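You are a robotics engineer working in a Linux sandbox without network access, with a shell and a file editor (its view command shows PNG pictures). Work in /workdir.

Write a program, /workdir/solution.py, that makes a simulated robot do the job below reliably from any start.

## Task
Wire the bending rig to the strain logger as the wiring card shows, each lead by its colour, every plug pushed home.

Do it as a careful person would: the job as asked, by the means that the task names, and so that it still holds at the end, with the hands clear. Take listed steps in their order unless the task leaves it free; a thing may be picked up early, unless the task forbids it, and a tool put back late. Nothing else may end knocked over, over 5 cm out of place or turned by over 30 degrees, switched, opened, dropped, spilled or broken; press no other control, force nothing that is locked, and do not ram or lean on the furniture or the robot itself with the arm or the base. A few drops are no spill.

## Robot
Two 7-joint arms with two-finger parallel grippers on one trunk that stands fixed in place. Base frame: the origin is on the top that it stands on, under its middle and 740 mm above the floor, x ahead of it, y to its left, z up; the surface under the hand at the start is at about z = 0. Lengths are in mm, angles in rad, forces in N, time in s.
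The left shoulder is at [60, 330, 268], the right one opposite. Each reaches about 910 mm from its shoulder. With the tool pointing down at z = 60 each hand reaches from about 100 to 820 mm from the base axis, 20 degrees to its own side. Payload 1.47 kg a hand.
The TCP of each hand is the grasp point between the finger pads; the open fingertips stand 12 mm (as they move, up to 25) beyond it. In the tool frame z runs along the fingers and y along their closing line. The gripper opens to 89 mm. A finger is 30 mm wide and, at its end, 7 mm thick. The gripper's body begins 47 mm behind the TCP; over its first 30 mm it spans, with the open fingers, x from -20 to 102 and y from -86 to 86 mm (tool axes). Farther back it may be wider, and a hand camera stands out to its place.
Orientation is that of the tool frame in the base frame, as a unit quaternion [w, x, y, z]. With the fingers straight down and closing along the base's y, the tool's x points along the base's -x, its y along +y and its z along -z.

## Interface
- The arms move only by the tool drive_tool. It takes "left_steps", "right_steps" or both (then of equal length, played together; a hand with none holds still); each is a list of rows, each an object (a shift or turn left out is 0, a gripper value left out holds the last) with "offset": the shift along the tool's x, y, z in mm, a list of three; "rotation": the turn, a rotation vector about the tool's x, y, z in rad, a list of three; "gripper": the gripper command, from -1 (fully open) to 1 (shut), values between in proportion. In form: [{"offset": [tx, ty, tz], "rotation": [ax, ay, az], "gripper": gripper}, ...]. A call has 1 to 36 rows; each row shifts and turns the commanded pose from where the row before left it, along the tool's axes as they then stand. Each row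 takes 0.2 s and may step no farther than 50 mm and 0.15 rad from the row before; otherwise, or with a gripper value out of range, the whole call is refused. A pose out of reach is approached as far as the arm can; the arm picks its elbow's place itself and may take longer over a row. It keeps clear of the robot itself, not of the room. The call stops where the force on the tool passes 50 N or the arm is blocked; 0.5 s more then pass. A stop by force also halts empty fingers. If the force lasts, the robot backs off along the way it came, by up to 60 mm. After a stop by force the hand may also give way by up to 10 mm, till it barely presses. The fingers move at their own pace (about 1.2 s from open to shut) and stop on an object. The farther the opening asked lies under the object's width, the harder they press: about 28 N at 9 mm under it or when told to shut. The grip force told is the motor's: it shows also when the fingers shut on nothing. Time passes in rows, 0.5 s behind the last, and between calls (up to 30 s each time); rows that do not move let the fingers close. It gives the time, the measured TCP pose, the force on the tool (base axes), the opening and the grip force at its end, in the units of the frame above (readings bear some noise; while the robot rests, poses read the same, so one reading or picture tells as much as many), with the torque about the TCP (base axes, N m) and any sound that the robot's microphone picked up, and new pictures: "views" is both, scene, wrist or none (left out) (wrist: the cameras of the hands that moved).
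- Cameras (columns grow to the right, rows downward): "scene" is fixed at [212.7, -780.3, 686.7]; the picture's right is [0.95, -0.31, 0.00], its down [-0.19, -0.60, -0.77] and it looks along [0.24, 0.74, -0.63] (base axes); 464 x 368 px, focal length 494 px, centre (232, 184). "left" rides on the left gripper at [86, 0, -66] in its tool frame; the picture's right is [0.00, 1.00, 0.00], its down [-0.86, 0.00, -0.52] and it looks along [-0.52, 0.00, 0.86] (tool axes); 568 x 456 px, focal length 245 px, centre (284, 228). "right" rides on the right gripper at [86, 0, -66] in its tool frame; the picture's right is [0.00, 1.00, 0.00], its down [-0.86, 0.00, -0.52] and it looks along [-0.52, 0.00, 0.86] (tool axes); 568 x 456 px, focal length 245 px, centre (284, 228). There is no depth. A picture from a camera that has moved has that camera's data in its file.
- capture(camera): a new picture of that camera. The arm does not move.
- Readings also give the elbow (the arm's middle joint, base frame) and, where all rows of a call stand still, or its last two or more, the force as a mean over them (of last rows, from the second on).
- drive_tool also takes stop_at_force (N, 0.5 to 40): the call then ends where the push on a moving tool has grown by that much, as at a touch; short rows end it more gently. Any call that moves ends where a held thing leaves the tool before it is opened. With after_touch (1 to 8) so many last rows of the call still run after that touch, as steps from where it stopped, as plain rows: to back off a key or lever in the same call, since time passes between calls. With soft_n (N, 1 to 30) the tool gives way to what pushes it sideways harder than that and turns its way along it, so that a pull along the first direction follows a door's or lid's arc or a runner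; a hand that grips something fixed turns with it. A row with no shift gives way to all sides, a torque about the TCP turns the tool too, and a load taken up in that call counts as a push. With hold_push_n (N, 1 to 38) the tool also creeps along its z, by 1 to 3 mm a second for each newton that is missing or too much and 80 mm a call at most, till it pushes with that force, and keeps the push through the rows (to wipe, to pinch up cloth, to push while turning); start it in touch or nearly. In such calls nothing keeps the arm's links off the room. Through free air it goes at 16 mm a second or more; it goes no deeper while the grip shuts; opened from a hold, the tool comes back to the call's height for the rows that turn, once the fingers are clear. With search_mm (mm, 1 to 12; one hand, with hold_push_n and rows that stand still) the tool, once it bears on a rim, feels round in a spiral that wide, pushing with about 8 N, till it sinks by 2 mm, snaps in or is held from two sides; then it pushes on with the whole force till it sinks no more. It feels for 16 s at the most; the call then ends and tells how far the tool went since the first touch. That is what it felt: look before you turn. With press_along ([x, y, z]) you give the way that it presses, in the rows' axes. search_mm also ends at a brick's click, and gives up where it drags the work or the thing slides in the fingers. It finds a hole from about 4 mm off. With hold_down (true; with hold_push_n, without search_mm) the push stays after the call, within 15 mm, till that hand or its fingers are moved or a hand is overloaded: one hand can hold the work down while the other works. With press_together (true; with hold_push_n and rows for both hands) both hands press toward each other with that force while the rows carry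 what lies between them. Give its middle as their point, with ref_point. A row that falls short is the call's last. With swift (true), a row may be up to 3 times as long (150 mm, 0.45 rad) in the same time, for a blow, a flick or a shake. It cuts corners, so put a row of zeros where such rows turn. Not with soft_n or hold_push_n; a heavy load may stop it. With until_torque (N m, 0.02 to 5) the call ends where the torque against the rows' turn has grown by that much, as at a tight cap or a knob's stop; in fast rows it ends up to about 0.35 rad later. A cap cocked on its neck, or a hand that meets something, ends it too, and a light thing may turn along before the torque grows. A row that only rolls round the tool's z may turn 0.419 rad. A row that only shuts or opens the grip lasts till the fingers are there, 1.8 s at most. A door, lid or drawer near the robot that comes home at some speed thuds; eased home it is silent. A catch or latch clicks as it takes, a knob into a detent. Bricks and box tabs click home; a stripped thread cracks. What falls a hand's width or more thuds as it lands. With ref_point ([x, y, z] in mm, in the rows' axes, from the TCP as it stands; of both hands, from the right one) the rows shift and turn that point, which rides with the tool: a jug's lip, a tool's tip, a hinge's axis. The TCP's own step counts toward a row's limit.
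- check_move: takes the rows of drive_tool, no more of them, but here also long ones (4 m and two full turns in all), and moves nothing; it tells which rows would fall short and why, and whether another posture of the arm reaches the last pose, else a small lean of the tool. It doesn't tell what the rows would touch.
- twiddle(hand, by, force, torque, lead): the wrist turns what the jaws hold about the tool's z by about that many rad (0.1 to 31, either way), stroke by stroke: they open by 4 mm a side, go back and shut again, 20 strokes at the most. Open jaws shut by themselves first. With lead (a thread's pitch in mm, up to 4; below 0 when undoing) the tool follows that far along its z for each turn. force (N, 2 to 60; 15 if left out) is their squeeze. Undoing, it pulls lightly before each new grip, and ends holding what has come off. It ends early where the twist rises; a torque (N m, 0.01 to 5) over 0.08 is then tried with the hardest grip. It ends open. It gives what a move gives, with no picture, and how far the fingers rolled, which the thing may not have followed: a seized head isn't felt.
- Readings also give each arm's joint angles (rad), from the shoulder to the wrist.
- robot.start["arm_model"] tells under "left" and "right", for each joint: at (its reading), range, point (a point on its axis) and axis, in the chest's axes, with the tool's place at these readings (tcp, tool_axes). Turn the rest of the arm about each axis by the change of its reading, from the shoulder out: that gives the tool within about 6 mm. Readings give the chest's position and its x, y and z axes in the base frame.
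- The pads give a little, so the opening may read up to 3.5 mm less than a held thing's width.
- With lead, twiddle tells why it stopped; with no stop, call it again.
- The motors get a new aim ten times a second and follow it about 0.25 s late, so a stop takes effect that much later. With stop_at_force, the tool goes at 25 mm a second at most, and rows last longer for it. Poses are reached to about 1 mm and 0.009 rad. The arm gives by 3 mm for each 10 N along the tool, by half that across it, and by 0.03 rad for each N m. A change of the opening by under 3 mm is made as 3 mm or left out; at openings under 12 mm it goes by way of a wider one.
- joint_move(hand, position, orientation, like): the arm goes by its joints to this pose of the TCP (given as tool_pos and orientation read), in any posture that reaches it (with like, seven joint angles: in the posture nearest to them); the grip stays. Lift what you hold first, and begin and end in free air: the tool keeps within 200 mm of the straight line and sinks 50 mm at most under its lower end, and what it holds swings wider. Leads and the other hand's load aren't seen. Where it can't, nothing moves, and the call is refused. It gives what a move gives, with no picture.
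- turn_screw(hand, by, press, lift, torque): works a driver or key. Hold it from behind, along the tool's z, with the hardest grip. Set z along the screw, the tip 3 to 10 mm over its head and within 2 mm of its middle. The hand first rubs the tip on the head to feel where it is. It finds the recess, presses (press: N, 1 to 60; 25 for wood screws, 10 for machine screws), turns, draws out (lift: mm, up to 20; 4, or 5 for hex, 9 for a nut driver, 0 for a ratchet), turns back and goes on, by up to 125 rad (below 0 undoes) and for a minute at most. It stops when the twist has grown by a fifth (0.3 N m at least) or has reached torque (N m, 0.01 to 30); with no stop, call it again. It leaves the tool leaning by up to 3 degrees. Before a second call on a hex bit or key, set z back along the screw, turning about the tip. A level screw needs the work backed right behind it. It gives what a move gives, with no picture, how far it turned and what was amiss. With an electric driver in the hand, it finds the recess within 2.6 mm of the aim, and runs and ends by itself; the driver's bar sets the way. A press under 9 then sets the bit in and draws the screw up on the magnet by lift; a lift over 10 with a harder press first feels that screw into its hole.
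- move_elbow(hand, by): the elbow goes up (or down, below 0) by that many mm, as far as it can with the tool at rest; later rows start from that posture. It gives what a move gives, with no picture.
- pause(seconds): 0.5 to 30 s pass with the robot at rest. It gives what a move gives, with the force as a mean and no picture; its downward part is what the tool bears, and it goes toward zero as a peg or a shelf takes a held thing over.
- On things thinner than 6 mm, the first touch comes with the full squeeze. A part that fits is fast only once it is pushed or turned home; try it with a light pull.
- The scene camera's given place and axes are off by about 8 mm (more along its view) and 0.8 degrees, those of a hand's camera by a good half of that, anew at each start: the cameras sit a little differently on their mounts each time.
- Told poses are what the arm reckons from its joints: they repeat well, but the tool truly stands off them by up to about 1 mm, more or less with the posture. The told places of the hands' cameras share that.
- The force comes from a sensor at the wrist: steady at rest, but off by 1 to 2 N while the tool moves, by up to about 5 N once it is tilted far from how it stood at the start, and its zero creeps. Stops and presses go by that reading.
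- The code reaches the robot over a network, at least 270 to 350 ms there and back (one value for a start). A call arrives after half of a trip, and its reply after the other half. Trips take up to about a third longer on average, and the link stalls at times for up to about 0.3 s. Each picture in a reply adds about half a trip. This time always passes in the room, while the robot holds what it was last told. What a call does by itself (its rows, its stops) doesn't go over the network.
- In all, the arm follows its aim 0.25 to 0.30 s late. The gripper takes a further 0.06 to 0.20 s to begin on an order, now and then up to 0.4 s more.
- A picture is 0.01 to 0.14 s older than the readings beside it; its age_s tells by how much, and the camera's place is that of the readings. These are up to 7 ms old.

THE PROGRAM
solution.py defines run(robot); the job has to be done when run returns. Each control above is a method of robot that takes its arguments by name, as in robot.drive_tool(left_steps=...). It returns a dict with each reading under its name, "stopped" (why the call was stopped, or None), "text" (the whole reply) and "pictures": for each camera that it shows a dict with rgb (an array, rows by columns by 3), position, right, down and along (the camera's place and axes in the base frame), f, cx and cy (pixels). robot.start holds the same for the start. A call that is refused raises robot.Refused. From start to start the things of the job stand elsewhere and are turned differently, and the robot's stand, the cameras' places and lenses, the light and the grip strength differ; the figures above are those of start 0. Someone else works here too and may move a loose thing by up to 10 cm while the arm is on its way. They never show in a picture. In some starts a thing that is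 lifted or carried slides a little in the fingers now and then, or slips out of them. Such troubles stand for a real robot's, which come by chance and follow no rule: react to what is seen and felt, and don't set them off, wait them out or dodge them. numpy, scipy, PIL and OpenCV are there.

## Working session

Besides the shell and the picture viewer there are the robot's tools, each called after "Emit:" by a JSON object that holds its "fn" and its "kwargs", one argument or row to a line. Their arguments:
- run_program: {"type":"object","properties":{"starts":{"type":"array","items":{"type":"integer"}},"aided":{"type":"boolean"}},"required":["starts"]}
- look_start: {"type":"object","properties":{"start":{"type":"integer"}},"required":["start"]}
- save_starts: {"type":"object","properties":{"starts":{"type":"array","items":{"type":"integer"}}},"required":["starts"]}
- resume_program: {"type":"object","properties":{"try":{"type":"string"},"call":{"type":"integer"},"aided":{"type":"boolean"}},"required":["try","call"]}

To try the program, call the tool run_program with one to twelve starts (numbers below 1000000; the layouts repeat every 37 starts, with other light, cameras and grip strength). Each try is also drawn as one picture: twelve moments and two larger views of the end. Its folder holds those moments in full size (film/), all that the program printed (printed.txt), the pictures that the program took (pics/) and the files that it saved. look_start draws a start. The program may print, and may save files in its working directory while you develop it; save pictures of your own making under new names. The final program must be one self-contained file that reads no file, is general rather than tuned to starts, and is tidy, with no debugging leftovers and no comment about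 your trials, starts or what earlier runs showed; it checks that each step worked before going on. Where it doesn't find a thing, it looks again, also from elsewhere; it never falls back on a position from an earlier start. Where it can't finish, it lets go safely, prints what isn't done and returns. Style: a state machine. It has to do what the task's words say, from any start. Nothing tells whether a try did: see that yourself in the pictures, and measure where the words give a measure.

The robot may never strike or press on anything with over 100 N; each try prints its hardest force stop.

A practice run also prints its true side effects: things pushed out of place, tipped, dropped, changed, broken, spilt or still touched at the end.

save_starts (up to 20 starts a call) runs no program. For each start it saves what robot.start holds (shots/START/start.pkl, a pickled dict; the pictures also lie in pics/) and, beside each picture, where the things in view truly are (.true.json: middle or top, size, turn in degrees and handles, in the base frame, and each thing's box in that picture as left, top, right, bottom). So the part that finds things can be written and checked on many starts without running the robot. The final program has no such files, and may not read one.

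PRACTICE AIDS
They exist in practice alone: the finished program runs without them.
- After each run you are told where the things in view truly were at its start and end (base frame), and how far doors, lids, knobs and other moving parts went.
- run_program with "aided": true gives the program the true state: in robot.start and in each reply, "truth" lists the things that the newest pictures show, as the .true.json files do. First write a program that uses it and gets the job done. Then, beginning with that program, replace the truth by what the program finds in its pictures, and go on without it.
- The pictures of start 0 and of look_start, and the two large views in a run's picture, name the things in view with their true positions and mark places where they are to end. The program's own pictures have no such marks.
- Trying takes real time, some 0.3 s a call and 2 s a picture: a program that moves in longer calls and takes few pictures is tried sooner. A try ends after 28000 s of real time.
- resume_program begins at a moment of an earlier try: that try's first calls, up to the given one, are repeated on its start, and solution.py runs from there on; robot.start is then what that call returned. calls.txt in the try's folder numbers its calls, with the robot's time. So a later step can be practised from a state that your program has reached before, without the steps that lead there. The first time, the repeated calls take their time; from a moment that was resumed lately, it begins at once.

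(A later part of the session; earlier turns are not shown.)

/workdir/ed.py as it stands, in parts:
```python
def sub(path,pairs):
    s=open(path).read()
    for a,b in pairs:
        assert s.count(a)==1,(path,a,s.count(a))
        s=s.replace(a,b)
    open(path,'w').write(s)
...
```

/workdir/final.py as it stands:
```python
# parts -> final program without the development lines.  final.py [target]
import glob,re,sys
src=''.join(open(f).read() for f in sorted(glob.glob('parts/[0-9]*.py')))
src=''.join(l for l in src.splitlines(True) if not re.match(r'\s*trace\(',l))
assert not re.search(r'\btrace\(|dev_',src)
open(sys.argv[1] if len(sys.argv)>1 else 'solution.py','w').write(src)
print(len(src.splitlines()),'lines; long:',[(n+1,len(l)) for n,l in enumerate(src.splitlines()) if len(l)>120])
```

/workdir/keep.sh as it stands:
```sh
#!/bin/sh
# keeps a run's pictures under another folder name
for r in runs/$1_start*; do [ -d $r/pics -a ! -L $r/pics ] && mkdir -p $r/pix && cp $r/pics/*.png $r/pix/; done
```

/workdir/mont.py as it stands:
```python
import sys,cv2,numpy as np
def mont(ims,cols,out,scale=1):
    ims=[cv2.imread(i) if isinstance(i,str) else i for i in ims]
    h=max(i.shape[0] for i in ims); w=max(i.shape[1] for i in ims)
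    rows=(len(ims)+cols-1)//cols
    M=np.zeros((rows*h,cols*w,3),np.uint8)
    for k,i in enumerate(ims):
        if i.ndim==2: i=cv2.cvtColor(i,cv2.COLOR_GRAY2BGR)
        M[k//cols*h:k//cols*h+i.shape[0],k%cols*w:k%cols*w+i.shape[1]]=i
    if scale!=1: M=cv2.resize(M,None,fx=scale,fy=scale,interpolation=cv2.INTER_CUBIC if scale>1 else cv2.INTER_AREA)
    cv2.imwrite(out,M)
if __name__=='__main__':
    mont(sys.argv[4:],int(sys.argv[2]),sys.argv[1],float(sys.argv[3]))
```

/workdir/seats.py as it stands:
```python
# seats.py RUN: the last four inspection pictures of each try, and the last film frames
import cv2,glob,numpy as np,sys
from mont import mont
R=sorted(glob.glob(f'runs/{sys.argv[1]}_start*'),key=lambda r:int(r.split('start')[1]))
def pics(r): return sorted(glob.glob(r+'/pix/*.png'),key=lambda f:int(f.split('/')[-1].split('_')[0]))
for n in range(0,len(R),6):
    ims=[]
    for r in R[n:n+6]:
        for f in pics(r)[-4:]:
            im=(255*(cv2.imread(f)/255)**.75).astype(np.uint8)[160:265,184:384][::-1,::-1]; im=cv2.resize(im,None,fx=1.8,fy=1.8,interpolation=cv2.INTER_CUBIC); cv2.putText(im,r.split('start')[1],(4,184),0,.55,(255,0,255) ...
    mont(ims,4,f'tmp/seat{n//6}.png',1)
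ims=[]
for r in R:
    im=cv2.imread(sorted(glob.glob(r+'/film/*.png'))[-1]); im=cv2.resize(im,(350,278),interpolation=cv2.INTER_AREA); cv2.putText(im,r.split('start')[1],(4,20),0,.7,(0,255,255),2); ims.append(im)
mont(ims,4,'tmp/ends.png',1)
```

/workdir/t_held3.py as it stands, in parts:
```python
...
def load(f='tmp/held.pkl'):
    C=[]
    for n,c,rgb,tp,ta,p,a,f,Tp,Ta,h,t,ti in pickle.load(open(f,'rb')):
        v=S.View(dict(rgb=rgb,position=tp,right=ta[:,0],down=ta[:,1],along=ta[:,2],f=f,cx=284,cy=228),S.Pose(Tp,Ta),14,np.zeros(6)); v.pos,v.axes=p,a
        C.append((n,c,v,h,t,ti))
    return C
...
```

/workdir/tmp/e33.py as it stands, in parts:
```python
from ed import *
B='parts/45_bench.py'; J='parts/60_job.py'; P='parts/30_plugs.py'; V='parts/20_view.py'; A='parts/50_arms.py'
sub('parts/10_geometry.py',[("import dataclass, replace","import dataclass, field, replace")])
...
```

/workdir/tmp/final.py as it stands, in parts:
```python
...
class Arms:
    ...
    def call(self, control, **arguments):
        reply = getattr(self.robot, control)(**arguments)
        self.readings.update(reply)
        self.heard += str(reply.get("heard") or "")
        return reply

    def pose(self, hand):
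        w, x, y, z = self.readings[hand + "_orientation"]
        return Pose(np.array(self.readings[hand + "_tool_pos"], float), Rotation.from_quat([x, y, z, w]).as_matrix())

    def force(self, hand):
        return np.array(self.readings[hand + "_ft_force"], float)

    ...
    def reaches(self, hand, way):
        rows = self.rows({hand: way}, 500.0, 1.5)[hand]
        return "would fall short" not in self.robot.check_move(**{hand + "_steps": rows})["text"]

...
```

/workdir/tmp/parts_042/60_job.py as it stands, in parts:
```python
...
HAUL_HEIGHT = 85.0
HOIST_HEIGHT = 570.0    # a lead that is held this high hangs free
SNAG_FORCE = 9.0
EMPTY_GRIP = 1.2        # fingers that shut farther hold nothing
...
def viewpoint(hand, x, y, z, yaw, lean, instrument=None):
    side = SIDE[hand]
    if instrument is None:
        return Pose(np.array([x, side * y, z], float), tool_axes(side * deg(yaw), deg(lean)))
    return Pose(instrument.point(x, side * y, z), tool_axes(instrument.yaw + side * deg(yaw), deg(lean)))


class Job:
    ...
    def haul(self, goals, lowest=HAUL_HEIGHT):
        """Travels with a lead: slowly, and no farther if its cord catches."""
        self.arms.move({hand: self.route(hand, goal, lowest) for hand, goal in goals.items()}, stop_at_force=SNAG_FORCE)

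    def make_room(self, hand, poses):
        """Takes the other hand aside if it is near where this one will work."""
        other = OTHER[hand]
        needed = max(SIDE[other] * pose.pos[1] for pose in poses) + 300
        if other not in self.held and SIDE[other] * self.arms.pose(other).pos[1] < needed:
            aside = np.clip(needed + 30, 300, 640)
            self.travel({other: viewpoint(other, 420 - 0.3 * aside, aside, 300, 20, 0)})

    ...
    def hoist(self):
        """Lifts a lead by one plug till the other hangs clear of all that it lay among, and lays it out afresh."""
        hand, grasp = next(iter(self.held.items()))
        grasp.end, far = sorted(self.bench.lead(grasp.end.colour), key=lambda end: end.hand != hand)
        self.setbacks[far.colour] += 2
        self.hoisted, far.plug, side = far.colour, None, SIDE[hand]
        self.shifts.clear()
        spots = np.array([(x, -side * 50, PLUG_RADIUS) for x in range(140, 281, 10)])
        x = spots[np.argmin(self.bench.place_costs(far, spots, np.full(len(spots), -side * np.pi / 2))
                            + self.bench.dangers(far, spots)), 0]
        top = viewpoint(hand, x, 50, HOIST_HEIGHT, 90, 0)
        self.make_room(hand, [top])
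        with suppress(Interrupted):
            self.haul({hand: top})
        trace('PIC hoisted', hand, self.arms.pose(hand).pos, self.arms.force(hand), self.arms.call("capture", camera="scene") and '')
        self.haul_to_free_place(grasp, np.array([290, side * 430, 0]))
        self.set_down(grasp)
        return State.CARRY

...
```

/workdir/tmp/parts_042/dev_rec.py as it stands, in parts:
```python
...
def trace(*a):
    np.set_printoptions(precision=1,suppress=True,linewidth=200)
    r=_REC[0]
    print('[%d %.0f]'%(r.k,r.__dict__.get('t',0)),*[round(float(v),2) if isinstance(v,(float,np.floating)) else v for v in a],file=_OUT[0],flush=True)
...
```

```bash
cd /workdir && cat parts/00_about.py parts/50_arms.py; cat parts/10_geometry.py
```

```text
"""Wires the bending rig to the strain logger as the wiring card shows.

The hand cameras find the two instruments and are calibrated on their sockets. The card is read by matching its
print with the labels over the sockets. Then, lead by lead, both plugs are found and taken, each is felt into its
socket and pushed till it snaps home. Plugs that lie badly are shifted first, and at the end every socket is
inspected. The class Job, at the foot of this file, is the state machine.
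"""


# ---------------------------------------------------------------- the arms

class Interrupted(Exception):
    """A move did not run as planned."""


class Slipped(Interrupted):
    """Something left the fingers: what was held, or only a cord that was caught with it."""


def grip_command(opening):
    return float(np.clip(1 - 2 * opening / FULL_OPENING, -1, 1))


class Arms:
    """The robot's controls in terms of poses, with its latest readings."""

    MOST_ROWS = 36

    def __init__(self, robot):
        self.robot = robot
        self.readings = dict(robot.start)
        self.mounts = {hand: np.zeros(6) for hand in HANDS}
        self.heard = ""

    def call(self, control, **arguments):
        reply = getattr(self.robot, control)(**arguments)
        self.readings.update(reply)
        self.heard += str(reply.get("heard") or "")
        return reply

    def pose(self, hand):
        w, x, y, z = self.readings[hand + "_orientation"]
        return Pose(np.array(self.readings[hand + "_tool_pos"], float), Rotation.from_quat([x, y, z, w]).as_matrix())

    def force(self, hand):
        return np.array(self.readings[hand + "_ft_force"], float)

    def opening(self, hand):
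        return self.readings[hand + "_finger_gap"]

    def rows(self, ways, stride, swing=0.14):
        """Rows that take each hand through its poses, all hands reaching theirs together."""
        last = {hand: self.pose(hand) for hand in ways}
        rows = {hand: [] for hand in ways}
        for goals in zip(*ways.values()):
            count = max(len(last[hand].steps_to(goal, stride, swing)) for hand, goal in zip(ways, goals))
            for hand, goal in zip(ways, goals):
                for pose in last[hand].steps_to(goal, stride, swing, count):
                    rotation = Rotation.from_matrix(last[hand].axes.T @ pose.axes).as_rotvec()
                    rows[hand].append({"offset": last[hand].to_tool(pose.pos).tolist(), "rotation": rotation.tolist()})
                    last[hand] = pose
        return rows

    def drive(self, rows, **options):
        """Plays the rows of one hand or both; returns why they were stopped, or None."""
        for first in range(0, max(map(len, rows.values())), self.MOST_ROWS):
            steps = {hand + "_steps": each[first:first + self.MOST_ROWS] for hand, each in rows.items()}
            stopped = self.call("drive_tool", **steps, **options)["stopped"]
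            if stopped:
                return stopped
        return None

    def move(self, ways, stride=35.0, openings=None, **options):
        """A move through free air."""
        rows = self.rows(ways, stride)
        for hand, opening in (openings or {}).items():
            rows[hand][0]["gripper"] = grip_command(opening)
        stopped = self.drive(rows, **options)
        if stopped and "left the tool" in stopped:
            self.call("pause", seconds=0.5)
            raise Slipped(stopped)
        if stopped or any(np.linalg.norm(self.pose(hand).pos - way[-1].pos) > 8 for hand, way in ways.items()):
            trace('INTERRUPTED', stopped or [l for l in self.readings["text"].split('\n') if 'out of reach' in l])
            raise Interrupted(stopped or "the arm fell short")

    def feel(self, hand, goal, gently, force=4.0):
        """Moves toward goal till something is touched, the last stretch gently; True if it was."""
        start = self.pose(hand)
        gap = goal.pos - start.pos
        stretch = unit(gap) * min(gently, np.linalg.norm(gap))
        rows = self.rows({hand: [goal.shifted(-stretch)]}, 5.0)[hand]
        count = int(np.linalg.norm(stretch) / 1.5) + 1
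        return bool(self.drive({hand: rows + [{"offset": (stretch @ goal.axes / count).tolist()}] * count},
                               stop_at_force=force))

    def hold_down(self, hand, force):
        """Presses on what the hand stands on, till the hand is next moved."""
        down = -UP @ self.pose(hand).axes
        self.drive({hand: [{}] * 8}, hold_push_n=force, hold_down=True, press_along=down.tolist())

    def push(self, hand, way, most, room):
        """Pushes harder step by step, till a snap is heard, the force is at its most or the room is used up.

        The arm sags as it pushes, so each step also rises, and gives way to what is felt from the side.
        Returns the last force and how far the hand went.
        """
        start, force, slope = self.pose(hand).pos, np.zeros(3), way + 0.32 * way[0] * UP
        for _ in range(14):
            step = 2.5 * slope + np.clip(0.2 * (force - (force @ way) * way), -1, 1)
            stopped = self.drive({hand: [{"offset": (step @ self.pose(hand).axes / 2).tolist()}] * 2 + [{}]})
            force, went = self.force(hand), (self.pose(hand).pos - start) @ way
            trace('  step', went, force @ np.column_stack([way, np.cross(UP, way), UP]))
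            if stopped or "snap" in self.heard or -force @ way > most or went > room:
                break
        ease = 0.45 * min(force @ way, 0) * slope
        self.drive({hand: [{"offset": (ease @ self.pose(hand).axes / 3).tolist()}] * 3})
        return -force @ way, went

    def withdraw(self, hand, goal):
        """Moves off whatever the hand was pressing on."""
        self.drive(self.rows({hand: [goal]}, 15.0))

    def reaches(self, hand, way):
        rows = self.rows({hand: way}, 500.0, 1.5)[hand]
        return "would fall short" not in self.robot.check_move(**{hand + "_steps": rows})["text"]

    def grip(self, hand, opening):
        self.drive({hand: [{"gripper": grip_command(opening)}, {}]})
        return self.opening(hand)

    def look(self, hand):
        picture = self.call("capture", camera=hand)["pictures"][hand]
        return View(picture, self.pose(hand), self.opening(hand), self.mounts[hand])

    def raise_elbow(self, hand):
        if self.readings[hand + "_elbow"][2] < 490:
            trace('elbow', hand, self.readings[hand + "_elbow"])
            self.call("move_elbow", hand=hand, by=555 - self.readings[hand + "_elbow"][2])

    def at_stop(self, hand):
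        """Whether one of the joints that turn about their link is at the end of its range."""
        return np.abs(self.readings[hand + "_joint angles"][::2]).max() > 2.95

    def twisted(self, hand):
        """Whether the shoulder or the wrist is turned the way round in which it soon meets a stop."""
        angles = self.readings[hand + "_joint angles"]
        return angles[2] > 1.3 or angles[6] > 0

    def unwind(self, hand, goal):
        """Goes from one high pose to another, into the posture that leaves shoulder and wrist room to turn."""
        x, y, z, w = Rotation.from_matrix(goal.axes).as_quat().tolist()
        self.call("joint_move", hand=hand, position=goal.pos.tolist(), orientation=[w, x, y, z],
                  like=[0.9, -0.6, -0.3, 2.4, -0.2, 1.2, -2.2])
import itertools
from collections import Counter
from contextlib import suppress
from dataclasses import dataclass, field, replace
from enum import Enum, auto
from functools import cached_property, lru_cache

import cv2
import numpy as np
from scipy.optimize import least_squares
from scipy.spatial.transform import Rotation

# Lengths are in mm, forces in N and angles in rad; deg() marks the exceptions.
deg = np.radians
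UP = np.array([0.0, 0.0, 1.0])
FLAT = np.array([1.0, 1.0, 0.0])
HANDS = ("left", "right")
SIDE = {"left": 1.0, "right": -1.0}
OTHER = {"left": "right", "right": "left"}

SHOULDER = (60.0, 330.0)
FOOT_RADIUS = 72.0      # of the column under each shoulder
FINGERTIP = 25.2        # from the TCP to the tips of the nearly shut fingers
FULL_OPENING = 89.0

SOCKETS = 6             # in one level row on the front of each instrument
SOCKET_PITCH = 44.0
SOCKET_HEIGHT = 40.0
LABEL_HEIGHT = 57.0
RING_RADIUS = 7.0
HOLE_RADIUS = 2.5

PLUG_RADIUS = 7.0       # a plug, measured from the middle of its barrel
BARREL_END = 15.2
PIN_TIP = 28.3
BOOT_END = 25.5
CORD_RADIUS = 2.0
CORD_LENGTH = 470.0
LEAD_LENGTH = 530.0     # from the middle of one plug to that of the other

LOGGER_HEIGHT = 111.0
# Solid blocks of the instruments: (depth from, depth to, half width, height).
BLOCKS = {
    "rig": ((0, 115, 146, 69), (30, 90, 140, 118), (29, 115, 18, 183)),
    "logger": ((0, 122, 151, LOGGER_HEIGHT),),
}


# ---------------------------------------------------------------- geometry

def heading(yaw):
    return np.stack([np.cos(yaw), np.sin(yaw), np.zeros_like(yaw)], axis=-1)


def leftward(yaw):
    return heading(yaw + np.pi / 2)


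def wrap(angle):
    return (angle + np.pi) % (2 * np.pi) - np.pi


def turn(vector):
    return Rotation.from_rotvec(vector).as_matrix()


def unit(vectors):
    return vectors / np.maximum(np.linalg.norm(vectors, axis=-1, keepdims=True), 1e-9)


def tool_axes(yaw, lean=0.0, tilt=0.0):
    """Fingers down and hand camera looking toward yaw; lean swings the fingertips that way, tilt to the right."""
    z = np.sin(lean) * heading(yaw) - np.cos(lean) * UP
    y = leftward(yaw)
    return turn(-tilt * heading(yaw)) @ np.column_stack([np.cross(y, z), y, z])


@dataclass
class Pose:
    """A pose of the tool in the base frame."""
    pos: np.ndarray
    axes: np.ndarray

    @staticmethod
    def placing(tool_point, target, axes):
        return Pose(np.asarray(target, float) - axes @ tool_point, axes)

    def to_base(self, points):
        return np.asarray(points) @ self.axes.T + self.pos

    def to_tool(self, points):
        return (np.asarray(points) - self.pos) @ self.axes

    def shifted(self, by):
        return Pose(self.pos + by, self.axes)

    def at_height(self, z):
        return Pose(np.array([self.pos[0], self.pos[1], z]), self.axes)

    @property
    def yaw(self):
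        return np.arctan2(-self.axes[0, 1], self.axes[1, 1])

    def steps_to(self, goal, stride, swing=0.14, fewest=1):
        """Evenly spaced poses on the straight way to goal, which is the last of them."""
        rotation = Rotation.from_matrix(self.axes.T @ goal.axes).as_rotvec()
        shift = goal.pos - self.pos
        count = int(np.ceil(max(np.linalg.norm(shift) / stride, np.linalg.norm(rotation) / swing, fewest)))
        return [Pose(self.pos + shift * k / count, self.axes @ turn(rotation * k / count))
                for k in range(1, count + 1)]


@dataclass(eq=False)
class Instrument:
    """The rig or the logger: the middle of its front and the way that plugs go in."""
    kind: str
    place: np.ndarray           # x, y, yaw
    labels: np.ndarray = None   # pictures of the print over the sockets

    @property
    def yaw(self):
        return self.place[2]

    @property
    def inward(self):
        return heading(self.yaw)

    def point(self, depth, left, height):
        depth, left, height = (np.asarray(v, float)[..., None] for v in (depth, left, height))
        return np.r_[self.place[:2], 0] + depth * self.inward + left * leftward(self.yaw) + height * UP

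    @staticmethod
    def socket_offset(index):
        return ((SOCKETS - 1) / 2 - np.asarray(index)) * SOCKET_PITCH

    def socket(self, index):
        """Sockets count from the left, as one faces the front."""
        return self.point(0, self.socket_offset(index), SOCKET_HEIGHT)

    def local(self, points):
        return (points - np.r_[self.place[:2], 0]) @ np.column_stack([self.inward, leftward(self.yaw), UP])

    def corners(self):
        return [np.array([self.point(*c) for c in itertools.product((near, far), (-half, half), (0, top))])
                for near, far, half, top in BLOCKS[self.kind]]

    def distance(self, points):
        q = self.local(points)
        return np.min([block_distance(q, (near, -half, -50), (far, half, top))
                       for near, far, half, top in BLOCKS[self.kind]], axis=0)


def block_distance(points, low, high):
    """Signed distance from an axis-aligned block."""
    beyond = np.maximum(np.asarray(low) - points, points - np.asarray(high))
    return np.linalg.norm(np.maximum(beyond, 0), axis=-1) + np.minimum(beyond.max(axis=-1), 0)


def gripper_blocks(opening):
    """The hand as (low, high) blocks in the tool frame: fingers, linkage, body, camera."""
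    half = opening / 2
    drawn_back = 13.0 * (max(opening - 25, 0) / (FULL_OPENING - 25)) ** 2
    width = 55 + 0.35 * opening
    blocks = []
    for reach, thickness, start, end in ((15.2, 7, 17, FINGERTIP), (16, 14.3, -15, 17),
                                         (16, 20, -23, -15), (16, 29, -36, -23)):
        for inner in (half, -half - thickness):
            blocks.append(((-reach, inner, start - drawn_back), (reach, inner + thickness, end - drawn_back)))
    return blocks + [((-17, -width, -47), (17, width, -35)), ((-25, -width, -77), (25, width, -47)),
                     ((-42, -width, -260), (42, width, -77)), ((42, -22, -115), (104, 22, -50))]


@lru_cache(maxsize=None)
def gripper_surface(opening):
    """Points all over the hand's blocks, in the tool frame."""
    faces = []
    for low, high in gripper_blocks(opening):
        ticks = [np.linspace(a, b, int((b - a) / 9) + 2) for a, b in zip(low, high)]
        points = np.stack(np.meshgrid(*ticks), axis=-1).reshape(-1, 3)
        faces.append(points[((points == low) | (points == high)).any(axis=1)])
    return np.concatenate(faces)
```

```bash
cd /workdir && cat tmp/x_fault.py; cat build.sh; cat ed.py; cat parts/dev_rec.py; grep -n "hoisted\|STATE HOIST\|second round" runs/042_start8054/out.txt | head -20; head -5 runs/042_start8054/calls.txt; cat summ.py
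```

```text
_PLAIN={(392,246),(352,172),(463,11),(413,210),(375,112)}
_PLANS=[['hl',None,'ur','dl',None,'hr'],[None,'hr','dr','ul','hl',None]]
class FJob(Job):
    def __init__(s,robot):
        super().__init__(robot); p=robot.start['left_tool_pos']; s.mode={}; s.drop=None; s.unp=None
        s.plan=[None]*6 if any(abs(p[0]-a)<2 and abs(p[1]-b)<2 for a,b in _PLAIN) else _PLANS[int(p[0]*10)%len(_PLANS)]
        trace('FAULT plan',s.plan)
    def choose(s):
        st=super().choose()
        if st==State.PICK and len(s.chosen)==2 and s.chosen[0].end.colour not in s.mode:
            m=s.mode[s.chosen[0].end.colour]=s.plan[len(s.mode)]
            if m:
                trace('FAULT',m); h={'l':'left','r':'right'}[m[1]]
                g=next(g for g in s.chosen if g.hand==h)
                if m[0] in 'hu': s.chosen=[g]
                if m[0]=='h': s.bench.partner(g.end).plug=None
                if m[0]=='u': s.unp=g.end
                if m[0]=='d': s.drop=h
        return st
    def survey(s):
        if s.unp and s.unp.socketed:
            s.awkward,s.unp=s.unp,None
            return State.UNPLUG
        return super().survey()
    def haul(s,goals,lowest=HAUL_HEIGHT):
        if s.drop and len(goals)==2:
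            h,s.drop=s.drop,None
            super().haul({k:s.arms.pose(k).at_height(g.pos[2]+20).steps_to(g.shifted(20*UP),999,9,3)[1] for k,g in goals.items()},lowest)
            s.arms.grip(h,30); s.arms.grip(h,0); trace('FAULT dropped',h)
            raise Interrupted('fault')
        super().haul(goals,lowest)
    def set_down(s,g):
        trace('PIC down',s.arms.call("capture", camera="scene") and '')
        super().set_down(g)
def run(robot):
    FJob(robot).run()
#!/bin/sh
# dev build: with traces and recorder
cd /workdir; cat parts/[0-9]*.py parts/dev_rec.py > solution.py; python3 -m pyflakes solution.py 2>/dev/null; python3 -c "import solution"
def sub(path,pairs):
    s=open(path).read()
    for a,b in pairs:
        assert s.count(a)==1,(path,a,s.count(a))
        s=s.replace(a,b)
    open(path,'w').write(s)
def between(path,a,b,new):
    s=open(path).read(); i=s.index(a); j=s.index(b,i+1) if b else len(s)
    open(path,'w').write(s[:i]+new+s[j:])


import pickle as _pickle, sys as _sys, time as _time, traceback as _tb
class _Rec:
    def __init__(s, robot):
        s.r=robot; s.Refused=robot.Refused; s.n={}; s.f=open('log.pkl','wb'); s.k=0
        s.start=robot.start; s.dump('start',{},robot.start); s.truth=robot.start.get('truth')
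    def dump(s,name,kw,r):
        r=dict(r); pics={}
        for c,p in (r.get('pictures') or {}).items():
            pics[c]={k:v for k,v in p.items() if k!='rgb'}; pics[c]['idx']=s.n.get(c,0); s.n[c]=s.n.get(c,0)+1
        r['pictures']=pics; _pickle.dump((name,kw,r),s.f); s.f.flush()
    def __getattr__(s,name):
        def f(**kw):
            s.k+=1
            if s.__dict__.get('t',0)>3400: raise SystemError('dev time cap')
            try: r=getattr(s.r,name)(**kw)
            except s.Refused as e:
                s.dump(name,kw,{'refused':str(e)}); trace('REFUSED',name,str(e)[:200]); raise
            s.dump(name,kw,r); s.truth=r.get('truth',s.truth); s.t=r.get('time',s.__dict__.get('t',0))
            if r.get('heard'): trace('heard',r['heard'])
            st=r.get('stopped')
            if st and 'as much as was asked' not in st and 'sank and bears' not in st: trace('STOP',st[:130])
            return r
        return f
_REC=[None]; _OUT=[None]
def trace(*a):
    np.set_printoptions(precision=1,suppress=True,linewidth=200)
    r=_REC[0]
    print('[%d %.0f]'%(r.k,r.__dict__.get('t',0)),*[round(float(v),2) if isinstance(v,(float,np.floating)) else v for v in a],file=_OUT[0],flush=True)
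def dev_save(job):
    _pickle.dump((job.arms.mounts,{h:i.place for h,i in job.bench.instruments.items()}),open('cal.pkl','wb'))
def dev_hold(colour,pose):
    T=[t for t in _REC[0].truth or [] if t['name']==colour+' plug']
    if not T: return ''
    t=min(T,key=lambda t:np.linalg.norm(pose.pos-t['centre']))
    return 'TRUE %s %s'%(pose.to_tool(t['centre'])+[1.5,0,0],t['tilt'])
_run=run
def run(robot):
    _OUT[0]=open('out.txt','w'); _REC[0]=_Rec(robot); t=_time.time()
    try: _run(_REC[0])
    except Exception: trace('CRASH',_tb.format_exc()); print('CRASH',_tb.format_exc()[-300:])
    trace('END real %.0f cpu %.0f'%(_time.time()-t,_time.process_time()))
732:[915 1899] STATE HOIST
733:[917 1922] PIC hoisted left [170.   48.  568.9] [-0.2  0.4 -2. ] 
846:[1070 2282] STATE HOIST
847:[1072 2306] PIC hoisted left [169.2  49.8 569.7] [-0.2  0.1 -1.4] 
867:[1086 2366] second round [('yellow', 'left'), ('yellow', 'right')]
930:[1170 2562] STATE HOIST
931:[1172 2584] PIC hoisted left [169.6  49.7 569.6] [-0.5  0.1 -2.4] 
1 2.4 s drive_tool
2 2.7 s capture
3 6.5 s drive_tool
4 6.8 s capture
5 8.1 s check_move
import sys,re,glob,collections
for r in sorted(glob.glob('runs/%s_start*'%sys.argv[1]),key=lambda s:int(s.split('start')[1])):
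    L=open(r+'/out.txt').read().split('\n'); c=collections.Counter(); F=[]; last=0
    for l in L:
        m=re.search(r'STATE (\w+)',l)
        if m and m[1] in('SHIFT','PICK','PUT_DOWN','PRESS_HOME','INSPECT','SURVEY','HOIST','UNPLUG','RECOVER'): c[m[1][:5].lower()]+=1
        for k in('SNAG','LOST','REFUSED','judge','elbow','heard pop','thud','passed its limit','CRASH','left the tool','blocked','search False'):
            if k in l: c[k.split()[-1]]+=1
        m=re.search(r'step \S+ \[\s*(\S+)',l)
        if m: last=max(last,-float(m[1]))
        if 'INSERTED' in l: F.append('%d%s'%(last,'' if 'True' in l else '!')); last=0
    print(r[5:],[l for l in L if 'END real' in l][-1:],' '.join('%s=%d'%x for x in c.items()),'| F',' '.join(F))
```

```bash
cd /workdir && python3 - <<'E'
from ed import *
sub('parts/60_job.py',[
("HOIST_HEIGHT = 570.0    # a lead that is held this high hangs free\n",
 "HOIST_HEIGHT = 570.0    # a lead that is held this high hangs clear of the table\nPEAK_HEIGHT = 720.0     # and this high, clear of the finished leads\n"),
("""        top = viewpoint(hand, x, 50, HOIST_HEIGHT, 90, 0)
        self.make_room(hand, [top])
        with suppress(Interrupted):
            self.haul({hand: top})
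""","""        top, peak = viewpoint(hand, x, 50, HOIST_HEIGHT, 90, 0), viewpoint(hand, x, 10, PEAK_HEIGHT, 90, -45)
        self.make_room(hand, [top])
        with suppress(Interrupted):
            self.haul({hand: top})
            if self.arms.reaches(hand, [peak, top]):
                self.haul({hand: peak})
                trace('PIC peak', hand, self.arms.pose(hand).pos, self.arms.force(hand), self.arms.call("capture", camera="scene") and '')
                self.haul({hand: top})
""")])
import pickle
f=open('runs/042_start8054/log.pkl','rb'); print(pickle.load(f)[2]['left_tool_pos'])
E
```

```text
[351.8, 171.7, 396.4]
```

```bash
cd /workdir && sed -e "s/^_PLAIN=.*/_PLAIN={(352,172)}/" -e "s/^_PLANS=.*/_PLANS=[[None,None,'hl',None,'hr','hl'],['hr',None,None,'ul',None,'hr']]/" tmp/x_fault.py > tmp/x_fault2.py && cat parts/[0-9]*.py tmp/x_fault2.py parts/dev_rec.py > solution.py && python3 -c "import solution"; python3 -c "print([(s,s%37) for s in (8054,9016,9004,9013,8994,9001,8998,9014)])"
```

```text
[(8054, 25), (9016, 25), (9004, 13), (9013, 22), (8994, 3), (9001, 10), (8998, 7), (9014, 23)]
```

Emit:
{"fn": "run_program", "kwargs": {
  "starts": [8054,9016,9004,9013,8994,9001,8998,9014]
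}}

```text
start 8054: the program ran to its end; ended at 1235 s after 610 calls; force stops 0; side effects: none; picture: runs/044_start8054/film.png
truly, at the start (base frame, mm): green lead middle [379.0, -109.0, 4.0]; green plug middle [430.0, 150.0, 7.0], turned -5.0 degrees; green plug middle [311.0, -364.0, 7.0], turned 170.0 degrees; red lead middle [173.0, -9.0, 3.0]; red plug middle [182.0, 256.0, 7.0], turned -2.0 degrees; red plug middle [165.0, -273.0, 7.0], turned -3.0 degrees; yellow lead middle [409.0, 3.0, 3.0]; yellow plug middle [417.0, 267.0, 7.0], turned 178.0 degrees; yellow plug middle [397.0, -261.0, 7.0], turned -4.0 degrees; blue lead middle [318.0, 9.0, 3.0]; blue plug middle [327.0, 274.0, 7.0], turned -2.0 degrees; blue plug middle [307.0, -256.0, 7.0], turned 178.0 degrees; white lead middle [364.0, -14.0, 4.0]; white plug middle [364.0, 250.0, 7.0], turned 180.0 degrees; white plug middle [377.0, -277.0, 7.0], turned -2.0 degrees; orange lead middle [249.0, 5.0, 3.0]
truly, at the end (base frame, mm): green lead middle [361.0, 59.0, 15.0]; green plug middle [470.0, 256.0, 40.0], turned 90.0 degrees; green plug middle [433.0, -105.0, 40.0], turned 91.0 degrees; red lead middle [333.0, 79.0, 17.0]; red plug middle [472.0, 212.0, 40.0], turned 92.0 degrees; red plug middle [437.0, -61.0, 40.0], turned -5.0 degrees; yellow lead middle [353.0, 8.0, 18.0]; yellow plug middle [475.0, 168.0, 40.0], turned 93.0 degrees; yellow plug middle [426.0, -192.0, 40.0], turned 85.0 degrees; blue lead middle [342.0, -9.0, 16.0]; blue plug middle [477.0, 124.0, 40.0], turned -79.0 degrees; blue plug middle [430.0, -148.0, 40.0], turned 104.0 degrees; white lead middle [352.0, -78.0, 18.0]; white plug middle [479.0, 80.0, 40.0], turned 81.0 degrees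; white plug middle [419.0, -280.0, 40.0], turned 87.0 degrees; orange lead middle [328.0, -87.0, 19.0]

start 9016: the program ran to its end; ended at 1723 s after 781 calls; force stops 0; side effects: none; picture: runs/044_start9016/film.png
truly, at the start (base frame, mm): green lead middle [379.0, -109.0, 4.0]; green plug middle [430.0, 150.0, 7.0], turned -5.0 degrees; green plug middle [311.0, -364.0, 7.0], turned 170.0 degrees; red lead middle [173.0, -9.0, 3.0]; red plug middle [182.0, 256.0, 7.0], turned -2.0 degrees; red plug middle [165.0, -273.0, 7.0], turned -3.0 degrees; yellow lead middle [409.0, 3.0, 3.0]; yellow plug middle [417.0, 267.0, 7.0], turned 178.0 degrees; yellow plug middle [397.0, -261.0, 7.0], turned -4.0 degrees; blue lead middle [318.0, 9.0, 3.0]; blue plug middle [327.0, 274.0, 7.0], turned -2.0 degrees; blue plug middle [307.0, -256.0, 7.0], turned 178.0 degrees; white lead middle [364.0, -14.0, 4.0]; white plug middle [364.0, 250.0, 7.0], turned 180.0 degrees; white plug middle [377.0, -277.0, 7.0], turned -2.0 degrees; orange lead middle [249.0, 5.0, 3.0]
truly, at the end (base frame, mm): green lead middle [359.0, 71.0, 19.0]; green plug middle [470.0, 256.0, 40.0], turned -87.0 degrees; green plug middle [436.0, -103.0, 40.0], turned -97.0 degrees; red lead middle [372.0, 37.0, 29.0]; red plug middle [472.0, 212.0, 40.0], turned -87.0 degrees; red plug middle [441.0, -60.0, 41.0], turned 84.0 degrees; yellow lead middle [395.0, -7.0, 19.0]; yellow plug middle [474.0, 168.0, 40.0], turned 93.0 degrees; yellow plug middle [428.0, -191.0, 40.0], turned 84.0 degrees; blue lead middle [341.0, -29.0, 16.0]; blue plug middle [476.0, 124.0, 40.0], turned -83.0 degrees; blue plug middle [432.0, -147.0, 40.0], turned -121.0 degrees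; white lead middle [345.0, -85.0, 16.0]; white plug middle [480.0, 80.0, 40.0], turned -85.0 degrees; white plug middle [418.0, -278.0, 40.0], turned -102.0 degrees; orange lead middle [328.0, -86.0, 17.0]

start 9004: the program ran to its end; ended at 2737 s after 1208 calls; force stops 0; side effects: none; picture: runs/044_start9004/film.png
truly, at the start (base frame, mm): green lead middle [237.0, -133.0, 3.0]; green plug middle [243.0, 132.0, 7.0], turned -1.0 degrees; green plug middle [232.0, -398.0, 7.0], turned -2.0 degrees; red lead middle [148.0, 38.0, 5.0]; red plug middle [224.0, 292.0, 7.0], turned -17.0 degrees; red plug middle [107.0, -219.0, 7.0], turned -177.0 degrees; yellow lead middle [318.0, -154.0, 3.0]; yellow plug middle [301.0, 111.0, 7.0], turned -176.0 degrees; yellow plug middle [337.0, -418.0, 7.0], turned 4.0 degrees; blue lead middle [217.0, -47.0, 3.0]; blue plug middle [220.0, 217.0, 7.0], turned -3.0 degrees; blue plug middle [213.0, -312.0, 7.0], turned 179.0 degrees; white lead middle [272.0, -22.0, 3.0]; white plug middle [283.0, 243.0, 7.0], turned 178.0 degrees; white plug middle [260.0, -286.0, 7.0], turned 178.0 degrees; orange lead middle [168.0, -107.0, 5.0]
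truly, at the end (base frame, mm): green lead middle [232.0, 31.0, 16.0]; green plug middle [319.0, 223.0, 40.0], turned 82.0 degrees; green plug middle [350.0, -140.0, 40.0], turned 98.0 degrees; red lead middle [234.0, 40.0, 25.0]; red plug middle [321.0, 180.0, 40.0], turned 84.0 degrees; red plug middle [349.0, -97.0, 40.0], turned -89.0 degrees; yellow lead middle [297.0, -74.0, 24.0]; yellow plug middle [324.0, 135.0, 40.0], turned -88.0 degrees; yellow plug middle [349.0, -228.0, 40.0], turned 88.0 degrees; blue lead middle [231.0, -36.0, 17.0]; blue plug middle [326.0, 92.0, 40.0], turned 92.0 degrees; blue plug middle [348.0, -185.0, 40.0], turned 90.0 degrees; white lead middle [244.0, -127.0, 16.0]; white plug middle [327.0, 48.0, 40.0], turned 93.0 degrees; white plug middle [347.0, -316.0, 40.0], turned 89.0 degrees; orange lead middle [275.0, -157.0, 30.0]

start 9013: the program ran to its end; ended at 1868 s after 860 calls; force stops 1, the hardest at 50 N; side effects: none; picture: runs/044_start9013/film.png
truly, at the start (base frame, mm): green lead middle [336.0, 20.0, 3.0]; green plug middle [336.0, 285.0, 7.0], turned 0.0 degrees; green plug middle [336.0, -245.0, 7.0], turned 0.0 degrees; red lead middle [287.0, 128.0, 3.0]; red plug middle [348.0, 386.0, 7.0], turned 167.0 degrees; red plug middle [244.0, -132.0, 7.0], turned -5.0 degrees; yellow lead middle [399.0, 0.0, 3.0]; yellow plug middle [400.0, 265.0, 7.0], turned -180.0 degrees; yellow plug middle [400.0, -265.0, 7.0], turned 0.0 degrees; blue lead middle [304.0, -71.0, 3.0]; blue plug middle [309.0, 195.0, 7.0], turned -2.0 degrees; blue plug middle [297.0, -335.0, 7.0], turned 179.0 degrees; white lead middle [367.0, 8.0, 3.0]; white plug middle [366.0, 273.0, 7.0], turned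 -180.0 degrees; white plug middle [366.0, -257.0, 7.0], turned -180.0 degrees; orange lead middle [206.0, -19.0, 3.0]
truly, at the end (base frame, mm): green lead middle [319.0, 85.0, 19.0]; green plug middle [414.0, 273.0, 40.0], turned 89.0 degrees; green plug middle [427.0, -91.0, 40.0], turned 87.0 degrees; red lead middle [298.0, 89.0, 18.0]; red plug middle [415.0, 229.0, 40.0], turned 89.0 degrees; red plug middle [427.0, -47.0, 40.0], turned 94.0 degrees; yellow lead middle [320.0, 4.0, 15.0]; yellow plug middle [417.0, 185.0, 40.0], turned -85.0 degrees; yellow plug middle [425.0, -179.0, 40.0], turned -93.0 degrees; blue lead middle [318.0, -2.0, 22.0]; blue plug middle [419.0, 141.0, 40.0], turned -87.0 degrees; blue plug middle [427.0, -135.0, 40.0], turned 89.0 degrees; white lead middle [320.0, -84.0, 21.0]; white plug middle [421.0, 97.0, 40.0], turned -87.0 degrees; white plug middle [425.0, -267.0, 40.0], turned -91.0 degrees; orange lead middle [349.0, -91.0, 31.0]

start 8994: the program ran to its end; ended at 1863 s after 846 calls; force stops 0; side effects: none; picture: runs/044_start8994/film.png
truly, at the start (base frame, mm): green lead middle [371.0, -7.0, 3.0]; green plug middle [373.0, 258.0, 7.0], turned -1.0 degrees; green plug middle [368.0, -272.0, 7.0], turned -1.0 degrees; red lead middle [178.0, 181.0, 3.0]; red plug middle [178.0, 446.0, 7.0], turned 0.0 degrees; red plug middle [180.0, -84.0, 7.0], turned -1.0 degrees; yellow lead middle [350.0, 100.0, 3.0]; yellow plug middle [350.0, 365.0, 7.0], turned -180.0 degrees; yellow plug middle [350.0, -165.0, 7.0], turned 0.0 degrees; blue lead middle [255.0, 91.0, 3.0]; blue plug middle [258.0, 356.0, 7.0], turned -1.0 degrees; blue plug middle [250.0, -174.0, 7.0], turned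 179.0 degrees; white lead middle [315.0, 60.0, 3.0]; white plug middle [320.0, 325.0, 7.0], turned 180.0 degrees; white plug middle [308.0, -205.0, 7.0], turned 179.0 degrees; orange lead middle [195.0, 28.0, 3.0]
truly, at the end (base frame, mm): green lead middle [306.0, 199.0, 17.0]; green plug middle [415.0, 377.0, 40.0], turned 84.0 degrees; green plug middle [407.0, 15.0, 40.0], turned -104.0 degrees; red lead middle [329.0, 161.0, 34.0]; red plug middle [417.0, 333.0, 40.0], turned -88.0 degrees; red plug middle [416.0, 57.0, 41.0], turned 78.0 degrees; yellow lead middle [308.0, 103.0, 14.0]; yellow plug middle [419.0, 289.0, 40.0], turned 92.0 degrees; yellow plug middle [389.0, -71.0, 40.0], turned 77.0 degrees; blue lead middle [302.0, 145.0, 19.0]; blue plug middle [420.0, 245.0, 40.0], turned 92.0 degrees; blue plug middle [398.0, -28.0, 40.0], turned 78.0 degrees; white lead middle [290.0, 35.0, 16.0]; white plug middle [421.0, 201.0, 40.0], turned 89.0 degrees; white plug middle [369.0, -157.0, 40.0], turned -111.0 degrees; orange lead middle [275.0, 35.0, 17.0]

start 9001: the program ran to its end; ended at 1641 s after 807 calls; force stops 0; side effects: none; picture: runs/044_start9001/film.png
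truly, at the start (base frame, mm): green lead middle [332.0, -10.0, 4.0]; green plug middle [332.0, 255.0, 7.0], turned 180.0 degrees; green plug middle [331.0, -275.0, 7.0], turned -2.0 degrees; red lead middle [149.0, -92.0, 3.0]; red plug middle [107.0, 170.0, 7.0], turned 9.0 degrees; red plug middle [191.0, -354.0, 7.0], turned 8.0 degrees; yellow lead middle [406.0, -10.0, 3.0]; yellow plug middle [412.0, 255.0, 7.0], turned 179.0 degrees; yellow plug middle [402.0, -275.0, 7.0], turned -1.0 degrees; blue lead middle [336.0, 94.0, 3.0]; blue plug middle [384.0, 349.0, 7.0], turned -1.0 degrees; blue plug middle [293.0, -158.0, 7.0], turned -169.0 degrees; white lead middle [365.0, 8.0, 5.0]; white plug middle [302.0, 255.0, 8.0], turned 18.0 degrees; white plug middle [369.0, -256.0, 7.0], turned -180.0 degrees; orange lead middle [213.0, -47.0, 3.0]
truly, at the end (base frame, mm): green lead middle [363.0, 91.0, 17.0]; green plug middle [429.0, 274.0, 40.0], turned -81.0 degrees; green plug middle [451.0, -78.0, 40.0], turned -91.0 degrees; red lead middle [365.0, 48.0, 31.0]; red plug middle [436.0, 231.0, 40.0], turned -82.0 degrees; red plug middle [449.0, -35.0, 40.0], turned 91.0 degrees; yellow lead middle [372.0, -22.0, 20.0]; yellow plug middle [442.0, 187.0, 40.0], turned -81.0 degrees; yellow plug middle [451.0, -166.0, 40.0], turned 90.0 degrees; blue lead middle [334.0, 7.0, 17.0]; blue plug middle [449.0, 144.0, 40.0], turned -80.0 degrees; blue plug middle [450.0, -122.0, 40.0], turned 119.0 degrees; white lead middle [349.0, -81.0, 16.0]; white plug middle [455.0, 100.0, 40.0], turned 99.0 degrees; white plug middle [452.0, -254.0, 40.0], turned 90.0 degrees; orange lead middle [330.0, -79.0, 17.0]

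start 8998: the program ran to its end; ended at 2424 s after 1144 calls; force stops 0; side effects: none; picture: runs/044_start8998/film.png
truly, at the start (base frame, mm): green lead middle [302.0, -45.0, 4.0]; green plug middle [409.0, 184.0, 7.0], turned 133.0 degrees; green plug middle [269.0, -305.0, 7.0], turned -5.0 degrees; red lead middle [253.0, 125.0, 3.0]; red plug middle [273.0, 389.0, 7.0], turned -4.0 degrees; red plug middle [233.0, -139.0, 7.0], turned -14.0 degrees; yellow lead middle [424.0, -60.0, 3.0]; yellow plug middle [481.0, 197.0, 7.0], turned 160.0 degrees; yellow plug middle [395.0, -323.0, 7.0], turned -6.0 degrees; blue lead middle [313.0, 94.0, 3.0]; blue plug middle [317.0, 359.0, 7.0], turned -1.0 degrees; blue plug middle [305.0, -170.0, 7.0], turned 179.0 degrees; white lead middle [434.0, 155.0, 3.0]; white plug middle [496.0, 413.0, 7.0], turned 167.0 degrees; white plug middle [373.0, -103.0, 7.0], turned 167.0 degrees; orange lead middle [213.0, -16.0, 3.0]
truly, at the end (base frame, mm): green lead middle [353.0, 148.0, 15.0]; green plug middle [477.0, 324.0, 40.0], turned -80.0 degrees; green plug middle [433.0, -28.0, 40.0], turned -98.0 degrees; red lead middle [370.0, 172.0, 25.0]; red plug middle [480.0, 280.0, 40.0], turned 93.0 degrees; red plug middle [437.0, 16.0, 40.0], turned -98.0 degrees; yellow lead middle [354.0, 68.0, 15.0]; yellow plug middle [482.0, 236.0, 40.0], turned 93.0 degrees; yellow plug middle [426.0, -115.0, 40.0], turned 86.0 degrees; blue lead middle [332.0, 69.0, 16.0]; blue plug middle [483.0, 192.0, 40.0], turned 77.0 degrees; blue plug middle [430.0, -72.0, 40.0], turned 90.0 degrees; white lead middle [348.0, -14.0, 17.0]; white plug middle [486.0, 148.0, 40.0], turned 72.0 degrees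; white plug middle [420.0, -203.0, 40.0], turned 113.0 degrees; orange lead middle [375.0, -66.0, 37.0]

start 9014: the program ran to its end; ended at 1749 s after 844 calls; force stops 0; side effects: none; picture: runs/044_start9014/film.png
truly, at the start (base frame, mm): green lead middle [246.0, -144.0, 3.0]; green plug middle [284.0, 117.0, 7.0], turned -180.0 degrees; green plug middle [206.0, -406.0, 7.0], turned -9.0 degrees; red lead middle [222.0, 47.0, 3.0]; red plug middle [254.0, 310.0, 7.0], turned -7.0 degrees; red plug middle [191.0, -216.0, 7.0], turned -8.0 degrees; yellow lead middle [327.0, -28.0, 4.0]; yellow plug middle [280.0, 232.0, 7.0], turned 9.0 degrees; yellow plug middle [359.0, -290.0, 7.0], turned -171.0 degrees; blue lead middle [263.0, -170.0, 4.0]; blue plug middle [237.0, 91.0, 7.0], turned 4.0 degrees; blue plug middle [259.0, -434.0, 7.0], turned -180.0 degrees; white lead middle [310.0, -68.0, 3.0]; white plug middle [330.0, 189.0, 7.0], turned -167.0 degrees; white plug middle [286.0, -329.0, 7.0], turned -3.0 degrees; orange lead middle [189.0, -38.0, 3.0]
truly, at the end (base frame, mm): green lead middle [306.0, 32.0, 22.0]; green plug middle [368.0, 210.0, 40.0], turned -85.0 degrees; green plug middle [401.0, -141.0, 40.0], turned -94.0 degrees; red lead middle [262.0, 27.0, 17.0]; red plug middle [370.0, 166.0, 40.0], turned 90.0 degrees; red plug middle [403.0, -97.0, 40.0], turned 92.0 degrees; yellow lead middle [283.0, -62.0, 14.0]; yellow plug middle [375.0, 122.0, 40.0], turned -83.0 degrees; yellow plug middle [398.0, -229.0, 40.0], turned -95.0 degrees; blue lead middle [326.0, -71.0, 19.0]; blue plug middle [378.0, 78.0, 40.0], turned 91.0 degrees; blue plug middle [399.0, -185.0, 40.0], turned -92.0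 degrees; white lead middle [281.0, -146.0, 16.0]; white plug middle [381.0, 34.0, 40.0], turned 91.0 degrees; white plug middle [394.0, -317.0, 40.0], turned 91.0 degrees; orange lead middle [313.0, -148.0, 27.0]
```

```bash
cd /workdir && python3 final.py && ./keep.sh 044; python3 summ.py 044; grep -h "PIC peak\|INTERRUPTED\|LOST\|thud\|SNAG\|second round" runs/044_*/out.txt | cut -c1-160; cat runs/044_*/printed.txt | head; python3 seats.py 044
```

```text
2128 lines; long: []
044_start8054 ['[610 1234] END real 2492 cpu 86'] surve=13 shift=5 elbow=3 pick=7 hoist=1 press=3 inspe=1 | F 9 8! 16 19 10 15 10 23! 17! 22 21 8
044_start8994 ['[846 1862] END real 3513 cpu 122'] surve=22 elbow=7 shift=10 pick=10 hoist=3 press=2 unplu=1 pop=1 inspe=1 | F 18 15 10 25! 21 12 10 15 9 15 14 20 7!
044_start8998 ['[1144 2424] END real 4606 cpu 173'] surve=31 elbow=7 shift=14 pick=16 press=7 hoist=5 tool=1 recov=1 put_d=1 LOST=1 inspe=1 | F 18 19 22! 21! 19 27! 27 14 24! 18! 23! 16!
044_start9001 ['[807 1641] END real 3153 cpu 120'] surve=18 elbow=8 shift=7 pick=9 hoist=3 press=3 unplu=1 pop=1 inspe=1 | F 16 18! 21 20 13 19! 25! 24 15 12 18 11 10
044_start9004 ['[1208 2737] END real 5329 cpu 272'] surve=32 elbow=23 shift=20 pick=11 hoist=5 press=3 inspe=1 | F 24! 20 25 21 10 9 12 10 16 20! 26! 17
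044_start9013 ['[860 1868] END real 3486 cpu 159'] surve=26 shift=13 pick=11 hoist=3 tool=2 recov=3 put_d=3 LOST=3 elbow=5 limit=2 unplu=1 pop=1 inspe=1 | F 9 17 20 9 13 18 14 11 12 15 8 18 11
044_start9014 ['[844 1748] END real 3543 cpu 116'] surve=18 pick=9 hoist=3 shift=7 elbow=6 press=4 unplu=1 pop=1 inspe=1 | F 11 8 23! 21 25! 10 16 16 14 18! 14 24! 19
044_start9016 ['[781 1722] END real 3555 cpu 110'] surve=19 elbow=4 shift=8 pick=9 hoist=3 press=3 unplu=1 pop=1 inspe=1 | F 15 24! 18 12 19 9 10 9 14 16 18 22! 17!
[121 250] PIC peak left [279.6  10.8 720.1] [ 0.5  0.5 -0.7] 
[609 1231] second round []
[169 367] PIC peak right [280.2 -10.4 720.5] [0.4 0.6 0.6] 
[503 1078] PIC peak left [139.6   9.5 720.4] [-0.5  0.   0.2] 
[725 1579] PIC peak right [159.2 -10.3 720.2] [-0.1  0.   1. ] 
[845 1859] second round []
[408 806] PIC peak left [170.   10.5 719.8] [ 0.3 -1.8 -0.8] 
[600 1212] PIC peak right [169.6 -10.8 720.4] [0.4 0.1 0.2] 
[761 1569] PIC peak left [169.3   9.7 721. ] [ 0.  -1.2 -0.6] 
[871 1816] PIC peak right [149.6 -10.4 720.8] [ 0.1 -0.1  0.4] 
[957 2023] PIC peak right [169.1 -10.4 720.2] [ 0.6 -0.2  0.3] 
[994 2123] LOST left red 26.1
[1143 2420] second round []
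[128 247] PIC peak right [180.4 -10.1 720.1] [-0.3 -0.7 -0.4] 
[486 958] PIC peak left [179.4  11.3 720.4] [-0.4  0.4 -0.2] 
[734 1464] PIC peak right [171.  -10.4 721.1] [-0.2 -0.3 -0.7] 
[806 1638] second round []
[168 360] PIC peak right [219.8  -9.9 720.1] [ 0.7 -0.3 -0.1] 
[302 708] PIC peak left [249.8  10.3 720.4] [ 0.   0.  -0.5] 
[653 1474] PIC peak left [250.   10.1 719.8] [ 0.1  0.1 -0.2] 
[906 2042] PIC peak right [139.8 -11.  719.4] [ 0.2 -0.2 -1.1] 
[1064 2401] PIC peak left [260.4   9.8 719.9] [ 0.5  0.2 -0.4] 
[1207 2733] second round []
[97 191] PIC peak right [170.1 -11.1 720.6] [-0.2  0.   0.2] 
[146 324] LOST right blue 26.8
[167 363] INTERRUPTED stopped in row 2 (right hand): the force on the tool passed its limit at 50 N (the readings are from after the stop); the commanded pose i
[168 365] LOST right blue 26.5
[214 464] LOST right blue 26.0
[549 1160] PIC peak left [169.6  11.  720.1] [ 0.1  0.  -0.9] 
[735 1590] PIC peak right [169.7 -10.3 720.3] [-0.4  1.4  0.4] 
[859 1865] second round []
[74 135] PIC peak right [170.5  -9.8 720.5] [-0.1  0.  -0.4] 
[538 1085] PIC peak left [149.4  10.2 720.4] [-0.4 -0.6  0.8] 
[744 1531] PIC peak right [138.8  -9.6 720.3] [-0.3  0.1  0.2] 
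[843 1745] second round []
[167 354] PIC peak right [218.8  -9.3 720.1] [ 0.1 -0.4  0.2] 
[470 1001] PIC peak left [140.   11.  720.2] [-1.3  0.8 -0.8] 
[663 1447] PIC peak right [170.8 -10.8 720.1] [ 0.  -0.5 -0.5] 
[780 1719] second round []
```

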